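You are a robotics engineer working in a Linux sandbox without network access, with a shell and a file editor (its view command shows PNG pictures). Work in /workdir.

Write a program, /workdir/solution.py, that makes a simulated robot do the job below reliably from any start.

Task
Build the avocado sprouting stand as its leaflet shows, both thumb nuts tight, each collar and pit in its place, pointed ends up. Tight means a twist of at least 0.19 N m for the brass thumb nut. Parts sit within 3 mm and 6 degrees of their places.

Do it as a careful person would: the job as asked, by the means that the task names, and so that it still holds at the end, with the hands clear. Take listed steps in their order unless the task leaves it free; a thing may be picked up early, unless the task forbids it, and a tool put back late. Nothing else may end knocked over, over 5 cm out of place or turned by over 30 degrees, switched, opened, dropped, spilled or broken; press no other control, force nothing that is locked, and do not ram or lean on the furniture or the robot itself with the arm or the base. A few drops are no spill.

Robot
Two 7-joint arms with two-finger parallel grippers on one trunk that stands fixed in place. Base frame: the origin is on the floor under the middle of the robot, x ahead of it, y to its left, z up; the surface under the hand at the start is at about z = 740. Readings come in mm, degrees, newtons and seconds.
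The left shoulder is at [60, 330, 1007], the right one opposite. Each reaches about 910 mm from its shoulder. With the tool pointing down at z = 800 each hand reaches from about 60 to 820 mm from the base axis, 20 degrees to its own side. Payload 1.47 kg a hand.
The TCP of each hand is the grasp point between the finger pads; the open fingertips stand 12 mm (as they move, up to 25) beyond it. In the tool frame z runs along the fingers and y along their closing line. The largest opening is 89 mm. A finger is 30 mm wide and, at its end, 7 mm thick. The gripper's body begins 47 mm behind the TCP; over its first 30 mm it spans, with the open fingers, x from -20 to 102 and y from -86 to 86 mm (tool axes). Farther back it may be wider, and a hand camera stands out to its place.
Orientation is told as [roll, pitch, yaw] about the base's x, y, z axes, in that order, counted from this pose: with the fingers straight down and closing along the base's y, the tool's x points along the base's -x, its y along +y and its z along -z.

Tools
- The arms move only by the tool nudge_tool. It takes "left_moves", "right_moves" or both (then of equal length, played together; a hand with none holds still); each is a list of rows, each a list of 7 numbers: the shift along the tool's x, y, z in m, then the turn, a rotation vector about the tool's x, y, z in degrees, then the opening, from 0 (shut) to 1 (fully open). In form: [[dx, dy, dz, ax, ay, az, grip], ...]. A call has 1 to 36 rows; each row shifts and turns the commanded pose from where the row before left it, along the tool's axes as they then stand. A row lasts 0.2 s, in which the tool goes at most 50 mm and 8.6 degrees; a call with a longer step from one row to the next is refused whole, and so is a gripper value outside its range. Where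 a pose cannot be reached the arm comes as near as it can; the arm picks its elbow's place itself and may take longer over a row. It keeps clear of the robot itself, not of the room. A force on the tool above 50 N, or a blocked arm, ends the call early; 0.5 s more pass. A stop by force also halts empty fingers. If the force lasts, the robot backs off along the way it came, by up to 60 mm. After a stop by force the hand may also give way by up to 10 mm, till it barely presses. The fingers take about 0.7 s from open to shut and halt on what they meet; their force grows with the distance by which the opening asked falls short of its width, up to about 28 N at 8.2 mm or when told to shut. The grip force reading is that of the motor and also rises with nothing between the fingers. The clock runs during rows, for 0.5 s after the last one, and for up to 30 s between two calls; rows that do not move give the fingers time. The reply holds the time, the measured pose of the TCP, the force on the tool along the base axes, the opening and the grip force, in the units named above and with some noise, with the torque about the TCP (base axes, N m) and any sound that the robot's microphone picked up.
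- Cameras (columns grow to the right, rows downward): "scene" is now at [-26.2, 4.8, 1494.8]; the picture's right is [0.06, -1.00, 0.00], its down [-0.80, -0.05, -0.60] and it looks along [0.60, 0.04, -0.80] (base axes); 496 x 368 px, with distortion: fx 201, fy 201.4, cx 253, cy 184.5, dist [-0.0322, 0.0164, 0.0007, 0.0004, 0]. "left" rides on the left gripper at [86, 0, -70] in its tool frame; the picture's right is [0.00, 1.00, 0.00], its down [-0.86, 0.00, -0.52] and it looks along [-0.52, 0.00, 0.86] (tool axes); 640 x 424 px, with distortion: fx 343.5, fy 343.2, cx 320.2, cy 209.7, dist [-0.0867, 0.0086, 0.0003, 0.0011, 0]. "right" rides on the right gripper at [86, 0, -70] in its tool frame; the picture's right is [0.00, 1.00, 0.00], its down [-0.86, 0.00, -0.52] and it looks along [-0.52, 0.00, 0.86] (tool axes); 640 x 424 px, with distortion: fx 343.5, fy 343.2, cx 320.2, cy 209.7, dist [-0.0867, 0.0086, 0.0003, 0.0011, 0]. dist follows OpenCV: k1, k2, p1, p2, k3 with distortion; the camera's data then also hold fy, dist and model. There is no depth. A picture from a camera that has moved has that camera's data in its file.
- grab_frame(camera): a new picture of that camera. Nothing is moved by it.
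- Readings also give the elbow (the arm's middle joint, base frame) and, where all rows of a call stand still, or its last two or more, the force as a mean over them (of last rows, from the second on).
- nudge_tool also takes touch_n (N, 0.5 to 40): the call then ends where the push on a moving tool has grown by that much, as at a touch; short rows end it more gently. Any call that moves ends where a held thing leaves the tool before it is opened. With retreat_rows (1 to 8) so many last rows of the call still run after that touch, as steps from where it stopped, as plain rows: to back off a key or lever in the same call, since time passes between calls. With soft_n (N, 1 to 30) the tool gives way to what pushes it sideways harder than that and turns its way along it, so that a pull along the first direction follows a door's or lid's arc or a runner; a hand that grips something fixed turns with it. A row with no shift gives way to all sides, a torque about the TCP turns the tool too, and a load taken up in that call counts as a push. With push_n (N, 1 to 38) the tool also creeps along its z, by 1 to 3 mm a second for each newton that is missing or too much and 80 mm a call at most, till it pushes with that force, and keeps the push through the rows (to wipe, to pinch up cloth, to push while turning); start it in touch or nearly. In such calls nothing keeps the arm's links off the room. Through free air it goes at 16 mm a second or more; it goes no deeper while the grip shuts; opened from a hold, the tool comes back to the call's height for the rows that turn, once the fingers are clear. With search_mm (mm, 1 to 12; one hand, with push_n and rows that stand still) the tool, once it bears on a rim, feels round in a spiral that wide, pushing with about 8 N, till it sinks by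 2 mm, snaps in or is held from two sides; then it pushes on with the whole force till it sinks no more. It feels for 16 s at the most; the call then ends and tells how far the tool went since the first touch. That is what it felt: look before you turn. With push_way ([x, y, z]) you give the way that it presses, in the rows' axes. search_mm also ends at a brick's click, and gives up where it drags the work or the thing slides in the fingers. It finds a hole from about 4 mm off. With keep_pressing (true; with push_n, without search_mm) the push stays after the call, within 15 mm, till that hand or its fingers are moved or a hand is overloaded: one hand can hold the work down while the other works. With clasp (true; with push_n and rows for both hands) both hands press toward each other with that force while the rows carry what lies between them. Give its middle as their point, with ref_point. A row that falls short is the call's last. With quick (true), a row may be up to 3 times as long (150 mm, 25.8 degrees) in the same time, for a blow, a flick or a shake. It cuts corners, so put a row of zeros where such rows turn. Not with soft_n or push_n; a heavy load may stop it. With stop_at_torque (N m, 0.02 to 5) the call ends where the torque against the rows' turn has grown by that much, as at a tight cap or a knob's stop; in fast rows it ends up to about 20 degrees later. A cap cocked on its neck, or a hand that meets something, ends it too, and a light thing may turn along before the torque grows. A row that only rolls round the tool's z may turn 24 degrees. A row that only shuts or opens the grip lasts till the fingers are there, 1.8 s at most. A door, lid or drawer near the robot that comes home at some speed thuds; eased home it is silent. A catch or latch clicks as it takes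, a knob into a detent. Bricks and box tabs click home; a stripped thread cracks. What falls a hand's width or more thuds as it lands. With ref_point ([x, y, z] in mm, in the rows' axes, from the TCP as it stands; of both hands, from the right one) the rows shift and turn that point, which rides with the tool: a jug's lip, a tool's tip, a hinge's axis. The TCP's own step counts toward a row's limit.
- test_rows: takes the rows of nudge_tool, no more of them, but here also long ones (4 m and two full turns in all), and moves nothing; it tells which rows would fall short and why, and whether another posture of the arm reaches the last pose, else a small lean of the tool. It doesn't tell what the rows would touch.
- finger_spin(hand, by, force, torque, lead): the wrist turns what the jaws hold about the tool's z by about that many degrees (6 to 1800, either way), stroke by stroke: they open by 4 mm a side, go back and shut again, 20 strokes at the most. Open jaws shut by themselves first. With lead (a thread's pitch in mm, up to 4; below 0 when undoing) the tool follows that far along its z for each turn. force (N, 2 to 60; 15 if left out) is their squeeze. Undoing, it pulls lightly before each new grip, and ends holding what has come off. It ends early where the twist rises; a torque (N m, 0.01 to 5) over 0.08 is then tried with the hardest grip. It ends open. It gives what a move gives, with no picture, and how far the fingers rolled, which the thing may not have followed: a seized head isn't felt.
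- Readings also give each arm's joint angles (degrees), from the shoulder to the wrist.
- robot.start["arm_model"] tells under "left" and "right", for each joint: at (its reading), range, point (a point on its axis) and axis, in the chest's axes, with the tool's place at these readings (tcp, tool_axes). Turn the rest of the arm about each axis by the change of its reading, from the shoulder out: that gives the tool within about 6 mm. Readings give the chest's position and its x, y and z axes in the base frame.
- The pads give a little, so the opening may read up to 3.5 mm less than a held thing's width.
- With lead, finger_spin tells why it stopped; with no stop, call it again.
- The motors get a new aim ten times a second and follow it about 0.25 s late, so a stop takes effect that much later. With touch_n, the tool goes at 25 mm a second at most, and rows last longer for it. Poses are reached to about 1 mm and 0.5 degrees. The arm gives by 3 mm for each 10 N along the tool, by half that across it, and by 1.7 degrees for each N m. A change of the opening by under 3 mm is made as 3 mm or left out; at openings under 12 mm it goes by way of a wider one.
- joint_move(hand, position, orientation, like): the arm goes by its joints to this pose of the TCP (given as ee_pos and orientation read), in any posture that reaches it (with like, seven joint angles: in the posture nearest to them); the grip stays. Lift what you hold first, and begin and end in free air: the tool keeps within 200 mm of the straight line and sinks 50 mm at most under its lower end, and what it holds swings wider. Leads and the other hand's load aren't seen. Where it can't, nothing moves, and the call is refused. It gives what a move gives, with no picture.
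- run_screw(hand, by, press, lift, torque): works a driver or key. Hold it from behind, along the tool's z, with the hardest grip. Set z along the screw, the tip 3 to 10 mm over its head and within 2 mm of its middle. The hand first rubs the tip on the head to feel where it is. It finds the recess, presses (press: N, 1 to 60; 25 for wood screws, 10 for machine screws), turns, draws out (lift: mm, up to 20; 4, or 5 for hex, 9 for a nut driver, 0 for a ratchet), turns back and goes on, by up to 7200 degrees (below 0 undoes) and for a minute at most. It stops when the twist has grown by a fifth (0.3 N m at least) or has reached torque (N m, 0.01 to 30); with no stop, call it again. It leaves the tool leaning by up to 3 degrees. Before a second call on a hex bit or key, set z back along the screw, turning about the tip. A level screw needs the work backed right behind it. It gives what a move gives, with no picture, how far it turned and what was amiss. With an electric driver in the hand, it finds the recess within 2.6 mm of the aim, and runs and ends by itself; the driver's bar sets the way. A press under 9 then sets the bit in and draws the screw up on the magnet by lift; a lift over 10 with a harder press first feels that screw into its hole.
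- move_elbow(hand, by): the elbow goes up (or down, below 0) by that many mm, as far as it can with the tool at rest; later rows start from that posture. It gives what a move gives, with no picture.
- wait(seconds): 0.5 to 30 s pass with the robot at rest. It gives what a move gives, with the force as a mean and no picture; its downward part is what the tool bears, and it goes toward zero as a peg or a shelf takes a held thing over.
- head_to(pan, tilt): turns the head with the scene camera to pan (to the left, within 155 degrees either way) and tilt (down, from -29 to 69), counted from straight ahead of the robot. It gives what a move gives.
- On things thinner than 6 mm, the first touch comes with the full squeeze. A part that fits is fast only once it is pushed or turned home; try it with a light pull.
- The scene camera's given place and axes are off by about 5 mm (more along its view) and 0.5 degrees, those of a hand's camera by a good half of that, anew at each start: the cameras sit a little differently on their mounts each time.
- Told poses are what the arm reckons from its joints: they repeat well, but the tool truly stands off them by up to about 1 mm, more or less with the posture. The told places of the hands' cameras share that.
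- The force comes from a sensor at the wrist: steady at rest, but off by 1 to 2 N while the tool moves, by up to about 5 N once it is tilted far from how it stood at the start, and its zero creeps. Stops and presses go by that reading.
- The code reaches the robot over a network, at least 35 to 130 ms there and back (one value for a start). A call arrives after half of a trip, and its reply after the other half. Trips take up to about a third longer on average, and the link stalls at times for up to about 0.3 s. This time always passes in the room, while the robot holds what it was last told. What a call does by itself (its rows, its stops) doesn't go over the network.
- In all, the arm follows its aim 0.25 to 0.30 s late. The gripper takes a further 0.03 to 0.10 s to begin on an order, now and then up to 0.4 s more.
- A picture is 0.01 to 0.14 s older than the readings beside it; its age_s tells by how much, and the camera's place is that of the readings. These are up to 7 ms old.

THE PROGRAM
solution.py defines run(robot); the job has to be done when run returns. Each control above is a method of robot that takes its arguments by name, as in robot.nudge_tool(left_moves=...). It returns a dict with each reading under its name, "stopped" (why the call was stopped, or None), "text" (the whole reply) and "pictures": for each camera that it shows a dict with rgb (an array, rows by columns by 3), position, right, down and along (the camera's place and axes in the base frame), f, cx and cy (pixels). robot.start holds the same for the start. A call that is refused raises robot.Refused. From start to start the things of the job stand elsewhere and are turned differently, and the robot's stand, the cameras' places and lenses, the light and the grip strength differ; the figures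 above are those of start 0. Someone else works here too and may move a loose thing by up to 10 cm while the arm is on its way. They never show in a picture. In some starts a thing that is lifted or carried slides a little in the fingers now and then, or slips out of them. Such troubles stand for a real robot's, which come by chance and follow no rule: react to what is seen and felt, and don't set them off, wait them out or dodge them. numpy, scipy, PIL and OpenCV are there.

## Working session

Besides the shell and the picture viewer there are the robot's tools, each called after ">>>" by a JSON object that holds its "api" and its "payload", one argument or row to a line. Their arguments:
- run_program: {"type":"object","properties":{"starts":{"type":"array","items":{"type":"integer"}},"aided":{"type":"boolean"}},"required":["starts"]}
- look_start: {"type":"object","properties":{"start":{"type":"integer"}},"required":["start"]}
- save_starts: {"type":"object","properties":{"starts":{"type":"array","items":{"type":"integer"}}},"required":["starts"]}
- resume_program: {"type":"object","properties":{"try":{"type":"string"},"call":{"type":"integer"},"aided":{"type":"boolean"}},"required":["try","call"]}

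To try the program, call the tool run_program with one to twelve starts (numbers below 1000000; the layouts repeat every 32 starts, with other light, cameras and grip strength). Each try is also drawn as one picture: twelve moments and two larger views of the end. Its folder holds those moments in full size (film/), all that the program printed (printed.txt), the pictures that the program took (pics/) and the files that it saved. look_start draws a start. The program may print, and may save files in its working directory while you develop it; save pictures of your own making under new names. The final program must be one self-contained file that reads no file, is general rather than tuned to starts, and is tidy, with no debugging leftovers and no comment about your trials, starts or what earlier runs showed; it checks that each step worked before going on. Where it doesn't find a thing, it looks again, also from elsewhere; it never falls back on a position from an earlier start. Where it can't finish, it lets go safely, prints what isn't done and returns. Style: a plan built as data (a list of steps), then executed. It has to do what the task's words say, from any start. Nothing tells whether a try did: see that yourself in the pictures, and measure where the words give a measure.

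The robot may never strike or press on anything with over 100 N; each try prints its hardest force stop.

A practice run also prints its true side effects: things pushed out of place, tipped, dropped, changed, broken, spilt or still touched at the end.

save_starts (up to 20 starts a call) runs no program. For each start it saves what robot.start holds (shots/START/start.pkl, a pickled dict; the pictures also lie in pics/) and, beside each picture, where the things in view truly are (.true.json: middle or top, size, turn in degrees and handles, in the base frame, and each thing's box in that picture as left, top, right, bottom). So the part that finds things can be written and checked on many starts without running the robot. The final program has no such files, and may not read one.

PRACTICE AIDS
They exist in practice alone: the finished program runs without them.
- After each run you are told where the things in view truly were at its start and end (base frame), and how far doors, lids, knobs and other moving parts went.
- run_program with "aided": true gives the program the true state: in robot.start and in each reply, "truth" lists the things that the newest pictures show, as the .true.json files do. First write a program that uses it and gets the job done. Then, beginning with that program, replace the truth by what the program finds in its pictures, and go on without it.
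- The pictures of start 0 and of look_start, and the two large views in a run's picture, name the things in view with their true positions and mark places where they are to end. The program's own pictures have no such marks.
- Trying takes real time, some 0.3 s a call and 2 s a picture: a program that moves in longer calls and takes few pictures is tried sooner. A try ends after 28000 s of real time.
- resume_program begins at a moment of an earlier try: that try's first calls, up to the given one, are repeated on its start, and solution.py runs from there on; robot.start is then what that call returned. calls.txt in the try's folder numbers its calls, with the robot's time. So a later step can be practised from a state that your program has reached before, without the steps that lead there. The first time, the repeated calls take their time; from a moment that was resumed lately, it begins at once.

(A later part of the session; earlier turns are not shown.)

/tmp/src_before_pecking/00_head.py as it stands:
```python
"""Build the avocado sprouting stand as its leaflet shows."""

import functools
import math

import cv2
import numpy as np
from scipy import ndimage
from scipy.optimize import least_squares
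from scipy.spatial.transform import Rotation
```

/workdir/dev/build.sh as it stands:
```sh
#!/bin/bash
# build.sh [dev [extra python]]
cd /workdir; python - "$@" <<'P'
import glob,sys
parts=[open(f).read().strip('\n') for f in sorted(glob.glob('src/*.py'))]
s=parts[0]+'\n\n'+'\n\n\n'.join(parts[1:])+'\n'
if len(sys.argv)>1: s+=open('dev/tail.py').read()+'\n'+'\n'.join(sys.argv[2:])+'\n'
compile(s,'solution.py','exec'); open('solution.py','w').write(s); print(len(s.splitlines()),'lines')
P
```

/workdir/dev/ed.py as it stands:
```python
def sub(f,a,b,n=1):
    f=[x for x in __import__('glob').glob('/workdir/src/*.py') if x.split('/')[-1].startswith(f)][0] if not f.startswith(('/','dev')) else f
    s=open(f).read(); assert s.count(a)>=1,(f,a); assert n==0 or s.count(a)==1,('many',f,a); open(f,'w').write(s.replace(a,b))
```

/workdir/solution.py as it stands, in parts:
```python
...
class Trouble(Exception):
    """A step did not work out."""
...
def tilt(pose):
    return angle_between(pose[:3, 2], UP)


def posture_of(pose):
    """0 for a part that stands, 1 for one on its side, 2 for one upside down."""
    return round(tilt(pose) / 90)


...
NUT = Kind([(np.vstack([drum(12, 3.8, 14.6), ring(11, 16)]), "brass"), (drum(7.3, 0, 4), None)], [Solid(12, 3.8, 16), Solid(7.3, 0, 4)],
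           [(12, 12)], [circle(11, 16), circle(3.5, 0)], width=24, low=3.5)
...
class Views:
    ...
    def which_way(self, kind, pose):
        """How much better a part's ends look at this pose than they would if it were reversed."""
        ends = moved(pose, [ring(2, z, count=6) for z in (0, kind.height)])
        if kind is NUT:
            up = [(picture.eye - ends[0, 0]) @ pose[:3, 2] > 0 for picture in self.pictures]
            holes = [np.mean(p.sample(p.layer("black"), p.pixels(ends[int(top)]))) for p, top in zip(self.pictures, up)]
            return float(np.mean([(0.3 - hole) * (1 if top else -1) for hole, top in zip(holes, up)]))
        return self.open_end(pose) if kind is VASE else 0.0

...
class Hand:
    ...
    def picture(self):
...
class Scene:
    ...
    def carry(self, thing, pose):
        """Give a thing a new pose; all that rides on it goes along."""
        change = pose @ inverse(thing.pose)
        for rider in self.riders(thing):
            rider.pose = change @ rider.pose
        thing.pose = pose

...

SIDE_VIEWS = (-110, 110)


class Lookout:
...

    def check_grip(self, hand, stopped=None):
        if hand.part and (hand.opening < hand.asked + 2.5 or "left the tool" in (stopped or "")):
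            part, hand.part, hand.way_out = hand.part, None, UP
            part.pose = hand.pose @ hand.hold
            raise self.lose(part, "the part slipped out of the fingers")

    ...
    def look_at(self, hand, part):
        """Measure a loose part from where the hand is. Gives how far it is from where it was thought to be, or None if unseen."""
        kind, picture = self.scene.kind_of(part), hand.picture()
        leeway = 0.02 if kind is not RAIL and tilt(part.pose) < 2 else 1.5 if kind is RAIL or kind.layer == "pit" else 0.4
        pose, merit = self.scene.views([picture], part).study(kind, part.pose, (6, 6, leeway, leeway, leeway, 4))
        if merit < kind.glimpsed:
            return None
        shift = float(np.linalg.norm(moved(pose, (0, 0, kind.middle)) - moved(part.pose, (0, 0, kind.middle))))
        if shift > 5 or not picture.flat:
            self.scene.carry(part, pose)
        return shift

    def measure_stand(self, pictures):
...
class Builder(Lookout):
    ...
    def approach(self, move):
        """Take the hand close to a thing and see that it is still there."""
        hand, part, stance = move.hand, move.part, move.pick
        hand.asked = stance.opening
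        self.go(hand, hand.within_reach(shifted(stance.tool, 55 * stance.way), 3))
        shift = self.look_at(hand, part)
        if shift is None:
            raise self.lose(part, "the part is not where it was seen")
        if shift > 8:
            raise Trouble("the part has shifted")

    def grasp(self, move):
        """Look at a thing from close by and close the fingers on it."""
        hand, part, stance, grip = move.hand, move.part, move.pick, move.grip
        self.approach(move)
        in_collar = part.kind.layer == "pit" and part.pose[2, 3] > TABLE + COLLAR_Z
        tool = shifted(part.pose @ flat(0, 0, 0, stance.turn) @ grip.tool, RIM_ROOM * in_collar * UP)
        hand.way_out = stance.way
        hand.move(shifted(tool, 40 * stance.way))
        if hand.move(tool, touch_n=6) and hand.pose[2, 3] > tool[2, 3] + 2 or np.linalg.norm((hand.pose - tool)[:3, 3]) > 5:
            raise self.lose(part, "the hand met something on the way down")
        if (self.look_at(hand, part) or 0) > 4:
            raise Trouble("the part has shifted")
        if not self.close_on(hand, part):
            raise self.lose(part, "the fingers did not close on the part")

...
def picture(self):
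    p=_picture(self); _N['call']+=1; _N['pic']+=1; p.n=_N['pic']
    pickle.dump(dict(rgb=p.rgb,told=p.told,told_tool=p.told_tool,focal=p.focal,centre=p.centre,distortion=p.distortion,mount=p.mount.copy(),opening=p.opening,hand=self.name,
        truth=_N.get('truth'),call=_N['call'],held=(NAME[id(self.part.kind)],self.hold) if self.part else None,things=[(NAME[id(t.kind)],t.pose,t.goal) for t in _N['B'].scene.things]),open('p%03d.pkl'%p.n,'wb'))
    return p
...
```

```bash
cd /workdir && cat src/90_plan.py src/60_scene.py; cat dev/t_lying.py
```

```text
# ---------------------------------------------------------------- the plan


class Place:
    """Where a part belongs, in the base's frame.

    depth: how far it goes down from where it can first meet a rim. push: the force that ends its way down.
    slack: how near to its seat it has to get. thread: how much further it is screwed. lean: how aslant it may look there.
    """

    def __init__(self, kind, spot, depth=0.0, push=0.0, slack=2.5, thread=0.0, lean=5.5):
        self.kind, self.goal, self.depth, self.push = kind, frame(spot), depth, push
        self.slack, self.thread, self.lean = slack, thread, lean


ENDS = {"NEW": -POST_X, "IN LEAF": POST_X}
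LABELS = {"NEW": -VASE_X, "SPROUTED": 0.0, "IN LEAF": VASE_X}
PIT_PLACES = {f"the {name} pit": Place(kind, (x, 0, PIT_Z), lean=4.3) for (name, kind), x in zip(PITS.items(), LABELS.values())}
PARTS = {
    **{f"the post at the {end} end": Place(POST, (x, 0, BASE_HEIGHT - TENON), TENON, 10) for end, x in ENDS.items()},
    "the rail": Place(RAIL, (0, 0, RAIL_Z), POST_HEIGHT - POST_SHOULDER, 3),
    **{f"the thumb nut at the {end} end": Place(NUT, (x, 0, RAIL_TOP), 5, 4, thread=THREAD, lean=12) for end, x in ENDS.items()},
    **{f"the vase at {label}": Place(VASE, (x, 0, VASE_Z), RAIL_TOP - VASE_Z, 5) for label, x in LABELS.items()},
    **{f"the {name} collar": Place(kind, (x, 0, COLLAR_Z), SPIGOT + 2, 5) for (name, kind), x in zip(COLLARS.items(), LABELS.values())},
    **PIT_PLACES,
    "the stake": Place(STAKE, (*STAKE_SPOT, STAKE_Z), RAIL_TOP - STAKE_Z, 3, slack=4),
}

PLAN = [
    ("finding the base and the parts", Builder.survey, ()),
    ("making room around the base", Builder.make_room, ()),
    *[(name, Builder.build_in, (place,)) for name, place in PARTS.items()],
    ("putting back what was slid aside", Builder.put_back, ()),
    *[(f"pressing on {name}", Builder.press_home, (place,)) for name, place in PARTS.items() if place.kind is NUT],
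    ("the last check", Builder.check_all, (list(PIT_PLACES.values()),)),
]


def run(robot):
    builder = Builder(robot, list(PARTS.values()))
    pending = list(PLAN)
    try:
        while pending:
            builder.step, action, arguments = pending[0]
            action(builder, *arguments)
            pending.pop(0)
        print("The stand is built.")
    except MISHAPS as trouble:
        print(f"Stopped because {trouble}. Not done: {', '.join(name for name, _, _ in pending)}.")
    finally:
        with contextlib.suppress(*MISHAPS):
            builder.clear_off()
# ---------------------------------------------------------------- what stands where


class Thing:
    """Something on the table; a part has a goal in the base's frame once it is built in.

    The rail's pose is upright even if it is overturned, which only its stake hole tells.
    """

    def __init__(self, kind, pose, doubtful=False):
        self.kind, self.pose = kind, pose
        self.goal = None
        self.doubtful, self.lost, self.overturned = doubtful, False, False
        self.bounded = None

    @property
    def movable(self):
        return self.goal is None and self.kind in STOCK and not self.lost

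    def bounds(self):
        """The lowest and highest corner of a box around each of its solids."""
        if self.bounded is not self.pose:
            corners = [moved(self.pose, solid.corners) for solid in self.kind.solids]
            self.boxes, self.bounded = [(points.min(0), points.max(0)) for points in corners], self.pose
        return self.boxes


class Scene:
    def __init__(self, places=()):
        self.places = places
        self.things = []
        self.shadows = []
        self.base = None
        self.table = None
        self.clutter = np.zeros((0, 2))
        self.slid = {kind: np.zeros(3) for kind in (BASE, RACK, HOLDER)}

    def add(self, kind, pose, doubtful=False):
        self.things.append(Thing(kind, pose, doubtful))
        return self.things[-1]

    def loose(self, kind):
        return [thing for thing in self.things if thing.kind is kind and thing.goal is None]

    def riders(self, board):
        """The things that are built into the base or stand in the rack or the posts' holder."""
        if board is self.base:
            return [thing for thing in self.things if thing.goal is not None]
        return [thing for thing in self.things if thing is not board and board.kind in (RACK, HOLDER)
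                and board.kind.solids[0].distance(thing.pose[None, :3, 3], board.pose) < -2]

    def forget(self, part):
        """Drop a thing from the scene. With one that stands in the rack, the rack and all in it go: it may have been shifted.

        A part leaves a shadow, which the hands keep clear of till the part is found again or that spot has been looked at.
        """
        loads = [[rack, *self.riders(rack)] for rack in self.loose(RACK)]
        for thing in next((load for load in loads if part in load), [part]):
            self.things.remove(thing)
            thing.lost = True
            if thing.kind in STOCK:
                self.shadows.append(thing)

    def carry(self, thing, pose):
        """Give a thing a new pose; all that rides on it goes along."""
        change = pose @ inverse(thing.pose)
        for rider in self.riders(thing):
            rider.pose = change @ rider.pose
        thing.pose = pose

    @contextlib.contextmanager
    def carried(self, board, pose):
        """The scene as it would be with a board at another pose."""
        poses = {thing: thing.pose for thing in self.things}
        self.carry(board, pose)
        try:
            yield
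        finally:
            for thing, before in poses.items():
                thing.pose = before

    def boards(self, part):
        """The boards near a part that can be slid away from it."""
        near = self.distances(moved(part.pose, [(0, 0, part.kind.middle)]), part, 110.0)
        return [thing for thing, distance in near.items() if thing.kind in self.slid and -2 < distance < 110]

    def astray(self, kind, step=0.0):
        """By how much a board that is no part of the stand has been slid too far to be left there, after a further step."""
        return max(0.0, float(np.linalg.norm(self.slid[kind] + step)) - SHOVE - 1) if kind in (RACK, HOLDER) else 0.0

    @contextlib.contextmanager
    def cleared(self, gone):
        """The scene as it would be without these things."""
        things, self.things = self.things, [thing for thing in self.things if thing not in gone]
        try:
            yield
        finally:
            self.things = things

    @contextlib.contextmanager
    def filled(self, places):
        """The scene as it will be once these places are filled."""
        with self.cleared(()):
            for place in places:
                for part in self.loose(place.kind)[:1]:
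                    self.things.remove(part)
                self.add(place.kind, self.base.pose @ place.goal).goal = place.goal
            yield

    def distances(self, points, without=None, within=25.0):
        """How far the points keep from each thing that is near them."""
        x, y, z = np.ascontiguousarray(points.T)
        least, most = points.min(0) - within, points.max(0) + within
        result = {}
        for thing in self.things + self.shadows:
            for solid, (low, high) in zip(thing.kind.solids, thing.bounds()) if thing is not without else ():
                if (high > least).all() and (low < most).all():
                    near = ((z < high[2] + within) & (x > low[0] - within) & (x < high[0] + within)
                            & (y > low[1] - within) & (y < high[1] + within))
                    if near.any():
                        result[thing] = min(result.get(thing, within), solid.distance(points[near], thing.pose))
        return result

    def clearance(self, points, without=None):
        return min([points[:, 2].min() - TABLE, 25.0, *self.distances(points, without).values()])

    def headroom(self, forearm, without=None):
        """How far a forearm at this pose keeps from all things."""
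        corners = moved(forearm, FOREARM.corners)
        least, most = corners.min(0) - 25, corners.max(0) + 25
        return min([25.0] + [FOREARM.distance(moved(thing.pose, thing.kind.cloud), forearm) for thing in self.things + self.shadows
                             if thing is not without and any((high > least).all() and (low < most).all() for low, high in thing.bounds())])

    def from_under(self, tool, cloud):
        """Poses from this one on that take the tool's points out from under a leaflet beside it: first up, then sideways."""
        for face in (leaflet.pose @ LEAFLET_FACE for leaflet in self.loose(LEAFLET)):
            aside, (x, y, z) = (inverse(face) @ tool)[0, 3], moved(inverse(face) @ tool, cloud).T
            room = -y / face[2, 1]
            under = (y > 15) & (np.abs(x) < 220) & (z + room * face[2, 2] < 320)
            if under.any() and abs(aside) > 190:
                raised = shifted(tool, np.clip(room[under].min() - 40, 0, 80) * UP)
                return [tool, raised, shifted(raised, math.copysign(230 - np.abs(x[under]).min(), aside) * face[:3, 0])]
        return [tool]

    def inland(self, points):
        """How far the points keep from the table's edge."""
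        return min(cv2.pointPolygonTest(self.table, tuple(map(float, point[:2])), True) for point in points)

    def neighbours(self, poses, without):
        """The loose parts near any of these poses, the nearest first."""
        near = self.distances(np.array([pose[:3, 3] + 30 * UP for pose in poses]), without, 130.0)
        return sorted((thing for thing, distance in near.items() if thing.movable and distance < 130), key=near.get)

    def views(self, pictures, subject, reach=150):
        """The pictures, for finding a thing near where it is known to be."""
        own = (BASE, RAIL) if subject is self.base else ()
        screens = [thing for thing in self.things if thing is not subject and gap(thing.pose, subject.pose) < 400
                   and not (thing.kind in own and thing.goal is not None)]
        return Views(pictures, *[(middle - reach, middle + reach) for middle in subject.pose[:2, 3]], screens)

    def built(self, kind):
        return [thing for thing in self.things if thing.kind is kind and thing.goal is not None]

    def kind_of(self, thing):
        """A thing's kind; the base with its rail on is seen and gripped as the stand."""
        return STAND if thing is self.base and self.built(RAIL) else thing.kind

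    def occupant(self, place):
        return next((thing for thing in self.things if thing.goal is place.goal), None)

    def search(self, views, kind, *supposed):
        """The likeliest pose of a part that may have fallen anywhere, also onto the stand or into it, as (pose, merit)."""
        if kind is STAKE and self.built(RAIL):
            pose, merit = views.leaning_stake(self.base.pose)
            if merit > kind.seen + 0.2:
                return pose, merit
        seats = [self.base.pose @ place.goal for place in self.places if place.kind.layer == kind.layer and not self.occupant(place)]
        for thing in self.things:
            misleading = thing.movable or thing.kind.layer == kind.layer or kind is STAKE
            if misleading and not any(thing.pose is pose for pose in supposed):
                views.hide(thing.kind.shape(thing.pose))
        self.keep_on_table(views)
        poses = [*supposed, *seats, *views.resting_poses(kind, TABLE)]
        views.keep_within(moved(self.base.pose, BASE.solids[0].corners[:4])[:, :2], -5)
        for level in (BASE_HEIGHT, RAIL_TOP)[:1 + len(self.built(RAIL))]:
            poses += views.resting_poses(kind, TABLE + level)
        near = [pose for pose in poses if any(gap(pose, other) < 40 for other in supposed)]
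        pose, merit = views.likeliest(kind, near)
        if merit > kind.seen + 0.4:
            return pose, merit
        return max((pose, merit), views.likeliest(kind, [far for far in poses if not any(far is other for other in near)]), key=second)

    def missing(self, kind):
        return STOCK.get(kind, 1) - sum(thing.kind is kind for thing in self.things)

    def incomplete(self, wanted):
        return any(self.missing(kind) > 0 for kind in (*STOCK, wanted))

    def chart(self, pictures):
        """The pictures, for finding things on the table's top in front of the leaflet."""
        views = Views(pictures)
        if self.base is None:
            self.table = views.table_top()
        self.keep_on_table(views)
        for pose in () if self.loose(LEAFLET) else views.find_leaflet():
            for leaflet in (pose, *views.leaflets_beside(pose)):
                self.add(LEAFLET, leaflet)
            self.keep_on_table(views)
        return views

    def keep_on_table(self, views):
        views.keep_within(self.table, -15)
        for leaflet in self.loose(LEAFLET):
            views.hide(LEAFLET.shape(leaflet.pose))
            views.keep_off(leaflet.pose, (-215, 215), (15, 400))

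    def take_stock(self, pictures, mirages=None):
        """Find all that is not known yet. Gives the new parts.

        A later search is told what has proved false. It also looks for parts that have fallen over,
        and supposes the rack to hold what it does not show clearly.
        """
        views, known = self.chart(pictures), len(self.things)
        for thing in self.things:
            if thing.kind is not REST:
                views.hide(thing.kind.shape(thing.pose))

        def note(kind, search):
            for pose in search(self.missing(kind)) if self.missing(kind) > 0 else ():
                if not any(other.kind is kind and gap(pose, other.pose) < 15 for other in mirages or ()):
                    self.add(kind, pose)
                    if kind is not RACK:
                        views.hide(kind.shape(pose))

        def in_rack(kind, seat):
            seats = [frame((*moved(rack.pose, RACK_SEATS[seat])[:2], TABLE + RACK_SEATS[seat][2])) for rack in self.loose(RACK)]
            fits = [Views(pictures).fit(kind, pose, (10, 10, 0.01, 0.01, 0.01, 10)) for pose in seats]
            return best_of(fits, 0.3) or (seats if mirages is not None else [])

        note(RAIL, lambda count: views.find_rail())
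        note(POST, lambda count: views.find(POST, TABLE + HOLDER_FLOOR, count))
        posts = [post.pose for post in self.loose(POST)]
        if len(posts) == 2 and gap(*posts) < 65:
            note(HOLDER, lambda count: [flat(*(posts[0] + posts[1])[:2, 3] / 2, TABLE, heading(posts[1][:3, 3] - posts[0][:3, 3]))])
        note(RACK, lambda count: views.find_rack())
        for name in ("bare", "sprouted"):
            note(PITS[name], lambda count: in_rack(PITS[name], name))
        note(STAKE, lambda count: in_rack(STAKE, "stake"))
        for rack in self.loose(RACK):
            views.hide(RACK.shape(rack.pose))
        note(PITS["leafy"], lambda count: best_of(views.lying_poses(PITS["leafy"]), 0.2))
        for kind in COLLARS.values():
            note(kind, lambda count: views.find(kind))
        note(NUT, lambda count: views.find(NUT, count=count))
        note(REST, lambda count: views.find(REST, yaws=BOARD_YAWS))
        note(VASE, lambda count: views.find(VASE, count=count))
        for kind in () if mirages is None else STOCK:
            note(kind, lambda count: best_of([self.search(self.chart(pictures), kind)], 0.6))
        for rest in self.loose(REST):
            views.hide(REST.shape(rest.pose))
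        self.clutter = views.clutter()
        found = [thing for thing in self.things[known:] if thing.movable]
        for part in found:
            part.doubtful = mirages is not None
        return found
import re
exec(open('/workdir/dev/env.py').read())
for f in sorted(glob.glob('/workdir/runs/0[2-9]*/log.txt')):
    run=f.split('/')[-2]; ps=None
    for l in open(f):
        m=re.search(r'study NUT p\[(\d+), (\d+), (\d+)\]',l)
        if m: ps=[int(x) for x in m.groups()]
        if l.startswith('EXAMINED NUT True') and ps:
            a,z=[np.array(x.split(),float) for x in re.findall(r'\[([^\]]*)\]',l)[:2]]
            if abs(z[2])<.7 and os.path.exists(f'/workdir/runs/{run}/p{ps[0]:03d}.pkl'):
                T=NUT.settled(frame(a,swing(UP,z))); V=Views([lp(run,n) for n in ps],*[(c-100,c+100) for c in a[:2]])
                W=[V.study(NUT,w,(3,3,.3,.3,.3,4)) for w in (T,NUT.reversed(T))]; F=[V.study(NUT,w[0],(2,2,2,3,3,3)) for w in W]
                print(run,ps[0],'taken/reversed tight %.2f %.2f free %.2f %.2f vote %.2f %.2f'%(W[0][1],W[1][1],F[0][1],F[1][1],*[V.which_way(NUT,w[0]) for w in W]))
```

```bash
cd /workdir && grep -n "def posture_of" -A6 src/*.py; grep -n "flat" src/20_picture.py | head; sed -n 62,125p src/80_building.py; python dev/t_lying.py 2>&1 | tail -30
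```

```text
src/10_geometry.py:91:def posture_of(pose):
src/10_geometry.py-92-    """0 for a part that stands, 1 for one on its side, 2 for one upside down."""
src/10_geometry.py-93-    return round(tilt(pose) / 90)
src/10_geometry.py-94-
src/10_geometry.py-95-
src/10_geometry.py-96-def tool_turn(yaw, pitch=0.0, roll=0.0):
src/10_geometry.py-97-    """A tool orientation. A positive pitch lifts the camera's side and aims the fingers that way."""
34:    def flat(self):
        pad = hand.pad()
        slip = inverse(pad) @ inverse(hand.pose) @ part.pose @ flat(0, 0, 0, stance.turn) @ grip.tool @ pad
        free = float(part.kind.layer == "pit")
        hand.part, hand.way_out = part, None
        hand.hold = pad @ offset(as_six(slip) * (1, 0, 1, free, 1, free)) @ inverse(pad) @ inverse(grip.tool)
        picture = hand.picture()
        level, agreement = self.measure_hold(hand, picture, 1.5, 0.05, 0.05)
        anyhow, better = self.measure_hold(hand, picture, 4, 5, 6)
        hand.hold = anyhow if better > agreement + 0.25 else hand.hold if picture.flat else level
        hand.first_sight = self.measure_hold(hand, picture, 0.05, 5, 3)[0]
        part.pose = hand.pose @ hand.hold
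        hand.origin = part.pose, stance

    def take_over(self, move):
        """Have the other hand fetch the overturned rail and hold it up on end, and grip it from behind."""
        giver, hand, rail = move.fetch.hand, move.hand, move.part
        self.take(move.fetch)
        self.pull_out(giver)
        self.go(giver, giver.meeting)
        self.watch_hold(giver, giver.picture())
        rail.pose = giver.pose @ giver.hold
        righted = rail.pose @ frame(RAIL_THICKNESS * UP, rotation((180, 0, 0)))
        tool = righted @ move.grip.tool
        hand.asked = FULL_OPENING
        self.travel(hand, shifted(tool, -55 * tool[:3, 2]))
        hand.way_out = -tool[:3, 2]
        if hand.move(tool, touch_n=8) or not self.close_on(hand, rail):
            self.withdraw(hand)
            self.check_grip(giver)
            raise Trouble("the rail does not pass from hand to hand")
        self.let_go(giver, FULL_OPENING, -giver.pose[:3, 2])
        hand.part, hand.hold, hand.origin, hand.way_out = rail, inverse(hand.pose) @ righted, giver.origin, None
        rail.overturned = False
        hand.hold = hand.first_sight = self.measure_hold(hand, hand.picture(), 3, 3, 3)[0]
        self.park(giver)
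        self.travel(hand, frame(hand.aim[:3, 3], tool_turn(90 * hand.side)))

    def measure_hold(self, hand, picture, level, down, pitch):
        """Fit the held part to a picture of the hand's own camera, given how far it may have gone between the pads."""
        pad = hand.pad()
        egg = 10.0 if hand.part.kind is PITS["leafy"] else 1.0
        pitch = 0.05 if hand.part.kind is NUT else pitch
        fit = Fit([picture], hand.part.kind.all_edges, lambda x: picture.tool @ pad @ offset(x) @ inverse(pad) @ hand.hold,
                  (level, 0.2, down, 0.15 * egg, pitch, 0.15 * egg)).pin_down(30)
        fit.x *= np.array((1, 0, 1, egg > 1, 1, egg > 1)) * (fit.agreement > 0.25)
        return inverse(picture.tool) @ fit.pose, fit.agreement

    def watch_hold(self, hand, picture):
        """Notice whether the held part has slid in the fingers, by how its picture has changed since it was gripped."""
        cloud = hand.part.kind.cloud
        sunk, agreement = self.measure_hold(hand, picture, 0.05, 5, 3)
        anyhow, better = self.measure_hold(hand, picture, 4, 5, 6)
        if better > agreement + 0.2:
            hand.hold = hand.first_sight = anyhow
        elif min(np.linalg.norm(moved(sunk, cloud) - moved(hold, cloud), axis=1).mean() for hold in (hand.first_sight, hand.hold)) > 1.2:
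            hand.hold, hand.first_sight = sunk @ inverse(hand.first_sight) @ hand.hold, sunk

    def sight_tip(self, hand, picture, height=None):
        """Swing the held stake about the pads till its tip lies where it shows against the rail, at its height or a known one."""
        pose, pad = picture.tool @ hand.hold, (picture.tool @ hand.pad())[:3, 3]
        ahead = unit((picture.eye - pose[:3, 3]) * (1, 1, 0))
        along, across = np.arange(-30, 24, 0.25), np.arange(-6, 6.1, 0.25)
        pixels = picture.pixels(pose[:3, 3] + along[:, None, None] * ahead + across[:, None] * np.cross(ahead, UP))
        straw = picture.sample(picture.layer("straw"), pixels, -1.0)
020_start176 39 taken/reversed tight 1.02 1.08 free 1.05 1.14 vote 0.29 -0.25
024_start188 75 taken/reversed tight 1.57 1.17 free 1.64 1.30 vote 0.29 -0.20
026_start232 66 taken/reversed tight 0.96 1.14 free 0.98 0.98 vote 0.12 -0.34
026_start232 72 taken/reversed tight 1.26 1.39 free 1.30 1.40 vote 0.35 -0.20
026_start232 79 taken/reversed tight 1.56 1.20 free 1.58 1.23 vote 0.05 0.17
026_start232 86 taken/reversed tight 1.49 1.14 free 1.49 1.25 vote 0.09 0.01
031_start254 1 taken/reversed tight 1.25 1.52 free 1.27 1.55 vote 0.34 -0.03
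039_start321 77 taken/reversed tight 1.51 1.28 free 1.71 1.38 vote 0.33 0.07
045_start362 43 taken/reversed tight 1.20 0.86 free 1.18 0.90 vote 0.25 0.04
045_start362 55 taken/reversed tight 1.64 1.30 free 1.69 1.30 vote -0.25 0.31
045_start371 48 taken/reversed tight 1.58 1.36 free 1.54 1.47 vote 0.12 0.17
045_start371 55 taken/reversed tight 1.33 1.54 free 1.45 1.53 vote 0.39 -0.17
```

```bash
cd /workdir && sed -n 30,40p src/20_picture.py; grep -n -i "trouble\|EXAMINED\|look_at\|LOOK\|MOVE" runs/045_start371/log.txt | sed -n 1,200p | cut -c1-200 | tail -70
```

```text
    def eye(self):
        return self.pose[:3, 3]

    @property
    def flat(self):
        """Whether it looks so nearly level that it cannot tell how far off a thing is."""
        return self.told[2, 2] > -0.6

    def pixels(self, points, pose=None):
        pose = self.pose if pose is None else pose
        q = (np.asarray(points, float) - pose[:3, 3]) @ pose[:3, :3]
30:  NO MOVE
32:  MOVE POST [575.  228.7 744.5] left final=True to [635.2 125.4 747. ] cost 4 [99. -0.  0.] c2 [91.  0.  0.] c2
60:  MOVE POST [568.  284.1 744.5] left final=True to [ 639.4 -135.1  747. ] cost 7 [-171.   10.    0.] c1 [-179.   10.   -0.] c6
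86:  MOVE RAIL [ 451.7 -181.8  740.3] left final=True to [637.3  -4.9 820. ] cost 4 [104.   0.   0.] c2 [91. -0.  0.] c2
112:  MOVE NUT [548.3 436.6 739.6] left final=True to [635.9 125.1 829. ] cost 5 [-165.    0.    0.] c0 [166.  -0.   0.] c5
146:  MOVE NUT [642.4 396.  739.5] left final=False to [ 400. -120.  740.] cost 26 [180.   0.   0.] c0 [120.   0.   0.] c0
158:TROUBLE the part slipped out of the fingers
188:EXAMINED NUT True  [632.8 305.  752. ] [-0.1 -1.   0. ] 
189:  MOVE NUT [632.8 305.  752. ] left final=False to [ 393. -127.  752.] cost 92 [-94.  -0. -10.] c4 [45.  0. -0.] c2
229:EXAMINED NUT True  [ 403.3 -109.2  752.3] [-0.7 -0.7  0. ] 
230:  MOVE NUT [ 403.3 -109.2  752.3] left final=False to [ 400. -120.  750.] cost 58 [ 43. -28.  -0.] c8 [144.  60.  -0.] c25
237:TROUBLE the part has shifted
239:  MOVE NUT [ 403.3 -109.2  752.3] left final=False to [ 400. -120.  750.] cost 58 [ 43. -28.  -0.] c8 [144.  60.  -0.] c25
245:TROUBLE the part has shifted
247:  MOVE NUT [ 403.3 -109.2  752.3] left final=False to [ 400. -120.  750.] cost 58 [ 43. -28.  -0.] c8 [144.  60.  -0.] c25
253:TROUBLE the part has shifted
255:  MOVE NUT [ 403.3 -109.2  752.3] left final=False to [ 400. -120.  750.] cost 58 [ 43. -28.  -0.] c8 [144.  60.  -0.] c25
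261:TROUBLE the part has shifted
263:  MOVE NUT [ 403.3 -109.2  752.3] left final=False to [ 400. -120.  750.] cost 58 [ 43. -28.  -0.] c8 [144.  60.  -0.] c25
269:TROUBLE the part has shifted
271:  MOVE NUT [ 403.3 -109.2  752.3] left final=False to [ 400. -120.  750.] cost 58 [ 43. -28.  -0.] c8 [144.  60.  -0.] c25
277:TROUBLE the part has shifted
279:  MOVE NUT [ 403.3 -109.2  752.3] left final=False to [ 400. -120.  750.] cost 58 [ 43. -28.  -0.] c8 [144.  60.  -0.] c25
285:TROUBLE the part has shifted
287:  MOVE NUT [ 403.3 -109.2  752.3] left final=False to [ 400. -120.  750.] cost 58 [ 43. -28.  -0.] c8 [144.  60.  -0.] c25
293:TROUBLE the part has shifted
295:TROUBLE the part has shifted
```

```bash
cd /workdir && python - <<'P'
exec(open('dev/ed.py').read())
sub('40','''        if kind is NUT:
            up = [''','''        if kind is NUT and posture_of(pose) != 1:
            up = [''')
sub('75','''        if shift > 5 or not picture.flat:
            self.scene.carry(part, pose)
        return shift
''','''        if shift > SHIFT or not picture.flat:
            self.scene.carry(part, pose)
        return shift
''')
sub('75','''SIDE_VIEWS = (-110, 110)
''','''SIDE_VIEWS = (-110, 110)
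SHIFT = 4.0  # a part that shows farther than this from where it was thought to be has moved
''')
sub('75','''    def check_grip(self, hand, stopped=None):''','''    def shifted_off(self, part):
        part.doubtful |= tilt(part.pose) > 45
        return Trouble("the part has shifted")

    def check_grip(self, hand, stopped=None):''')
sub('80','''        if shift > 8:
            raise Trouble("the part has shifted")''','''        if shift > 2 * SHIFT:
            raise self.shifted_off(part)''')
sub('80','''        if (self.look_at(hand, part) or 0) > 4:
            raise Trouble("the part has shifted")''','''        if (self.look_at(hand, part) or 0) > SHIFT:
            raise self.shifted_off(part)''')
P
dev/build.sh; cat src/00_head.py src/05_sizes.py; python -m pyflakes solution.py 2>&1 | head; awk 'length>150' solution.py | wc -l; grep -n -i "start\b\|trial\|run [0-9]\|debug\|open(" solution.py | head -30
```

```text
2662 lines
"""Build the avocado sprouting stand as its leaflet shows."""

import contextlib
import functools
import itertools
import math

import cv2
import numpy as np
from scipy import ndimage
from scipy.optimize import least_squares
from scipy.spatial.transform import Rotation
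# ---------------------------------------------------------------- sizes (mm)
# Each part's frame stands at the middle of its foot, with z along its height.

TABLE = 740.0
BASE_HEIGHT = 22.0
POST_X = 130.0
VASE_X = 78.0
STAKE_SPOT = (39.0, 21.0)
TENON = 15.0
POST_SHOULDER = 73.0
POST_HEIGHT = 92.0
RAIL_THICKNESS = 9.0
RAIL_Z = BASE_HEIGHT - TENON + POST_SHOULDER
RAIL_TOP = RAIL_Z + RAIL_THICKNESS
VASE_Z = 16.0
VASE_HEIGHT = 100.0
BORE = 23.75
SPIGOT = 8.0
COLLAR_HEIGHT = 18.0
COLLAR_Z = VASE_Z + VASE_HEIGHT - SPIGOT
PIT_Z = COLLAR_Z + 4.5
PIT_BELLY = 17.0
PIT_PROFILE = ((-0.4, 3), (0.7, 6.6), (2.9, 10.5), (6, 13.8), (10, 16.3), (14, 17.4), (17, 17.6), (21, 17.2), (26, 15.7),
               (31, 13.1), (36, 9.4), (40, 5.3), (42.7, 1.5))
STAKE_Z = 6.0
STAKE_LENGTH = 200.0
THREAD = 6.0
PIT_DROP = 0.8
RIM_ROOM = 1.2
TURNING_ROOM = 10.0
RAKE_ROOM = 14.0
SHOVE = 40.0
HOLDER_FLOOR = 5.0
RACK_SEATS = {"bare": (-10.0, 0.0, 48.0), "sprouted": (50.0, 0.0, 48.0), "stake": (86.0, 0.0, 12.0)}

FULL_OPENING = 88.8
ARM_SPAN = 648.9
WRIST_BACK = 246.8
WRIST_ASIDE = 76.0
CAMERA_SEAT = np.array([86.0, 0.0, -70.0])
python3.13: No module named pyflakes
0
408:                trial = self.place(x)
409:                return np.concatenate([m.residuals(trial, max(0.6, reach / 4)) for m in matches] + [x / self.spread])
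426:            trials = np.vstack([best, best[dice.integers(len(best), size=2500)] + scatter * dice.normal(size=(2500, len(self.x)))])
427:            columns = np.clip(2 * trials.astype(np.float32) @ rates + (middle + 0.5), 0, 2 * middle).astype(int)
429:                      - 0.004 * len(rows) * np.sum((trials + self.x / self.spread) ** 2, 1))
430:            best, scatter = trials[np.argsort(-scores)[:40]], scatter / 3
865:            trial = frame(middle) @ offset(x) @ frame(-middle) @ pose
866:            return trial if kind.sides else frame(trial[:3, 3], swing(pose[:3, 2], trial[:3, 2]) @ pose[:3, :3])
1121:    def leg(self, start, end, stride):
1123:        spare = min(15.0, self.spare_reach(start), self.spare_reach(end))
1124:        return [self.within_reach(pose, spare) for pose in self.line(start, end, stride)]
1137:    def line(self, start, end, stride=45.0, count=None):
1138:        """Poses from start to end, turning the way that the last joint allows."""
1139:        a, b = tool_angles(start[:3, :3]), tool_angles(end[:3, :3])
1140:        around = self.twist(end) - self.twist(start) + wrap(self.bearing(end) - self.bearing(start))
1142:        shift = end[:3, 3] - start[:3, 3]
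1144:        return [frame(start[:3, 3] + shift * k, tool_turn(*(a + (b - a) * k))) for k in np.arange(1, count + 1) / count]
1146:    def rows(self, path, start=None):
1147:        rows, last = [], self.aim if start is None else start
1202:        self.reply = robot.start
1710:        start, load = thing.pose, [thing, *self.scene.riders(thing)]
1711:        cloud = moved(start, np.vstack([solid.cloud(5) for solid in thing.kind.solids]))
1716:            goal = shifted(start, step)
1810:        start, found, least = part.pose, [], self.hardship(part) + 20
1814:            part.pose = start
1920:        start, spare = hand.aim, 90 if hand.strained else 15
1921:        leaving, arriving = (min(16.0, clearance(pose) - 1) for pose in (start, goal))
1922:        (*way_out, start), (*way_in, goal) = (self.scene.from_under(pose, cloud) for pose in (start, goal))
1923:        lowest = max(start[2, 3], goal[2, 3])
1926:            up, down = way_out + hand.climb(start, height, spare, first), (way_in + hand.climb(goal, height, spare, last))[::-1]
```

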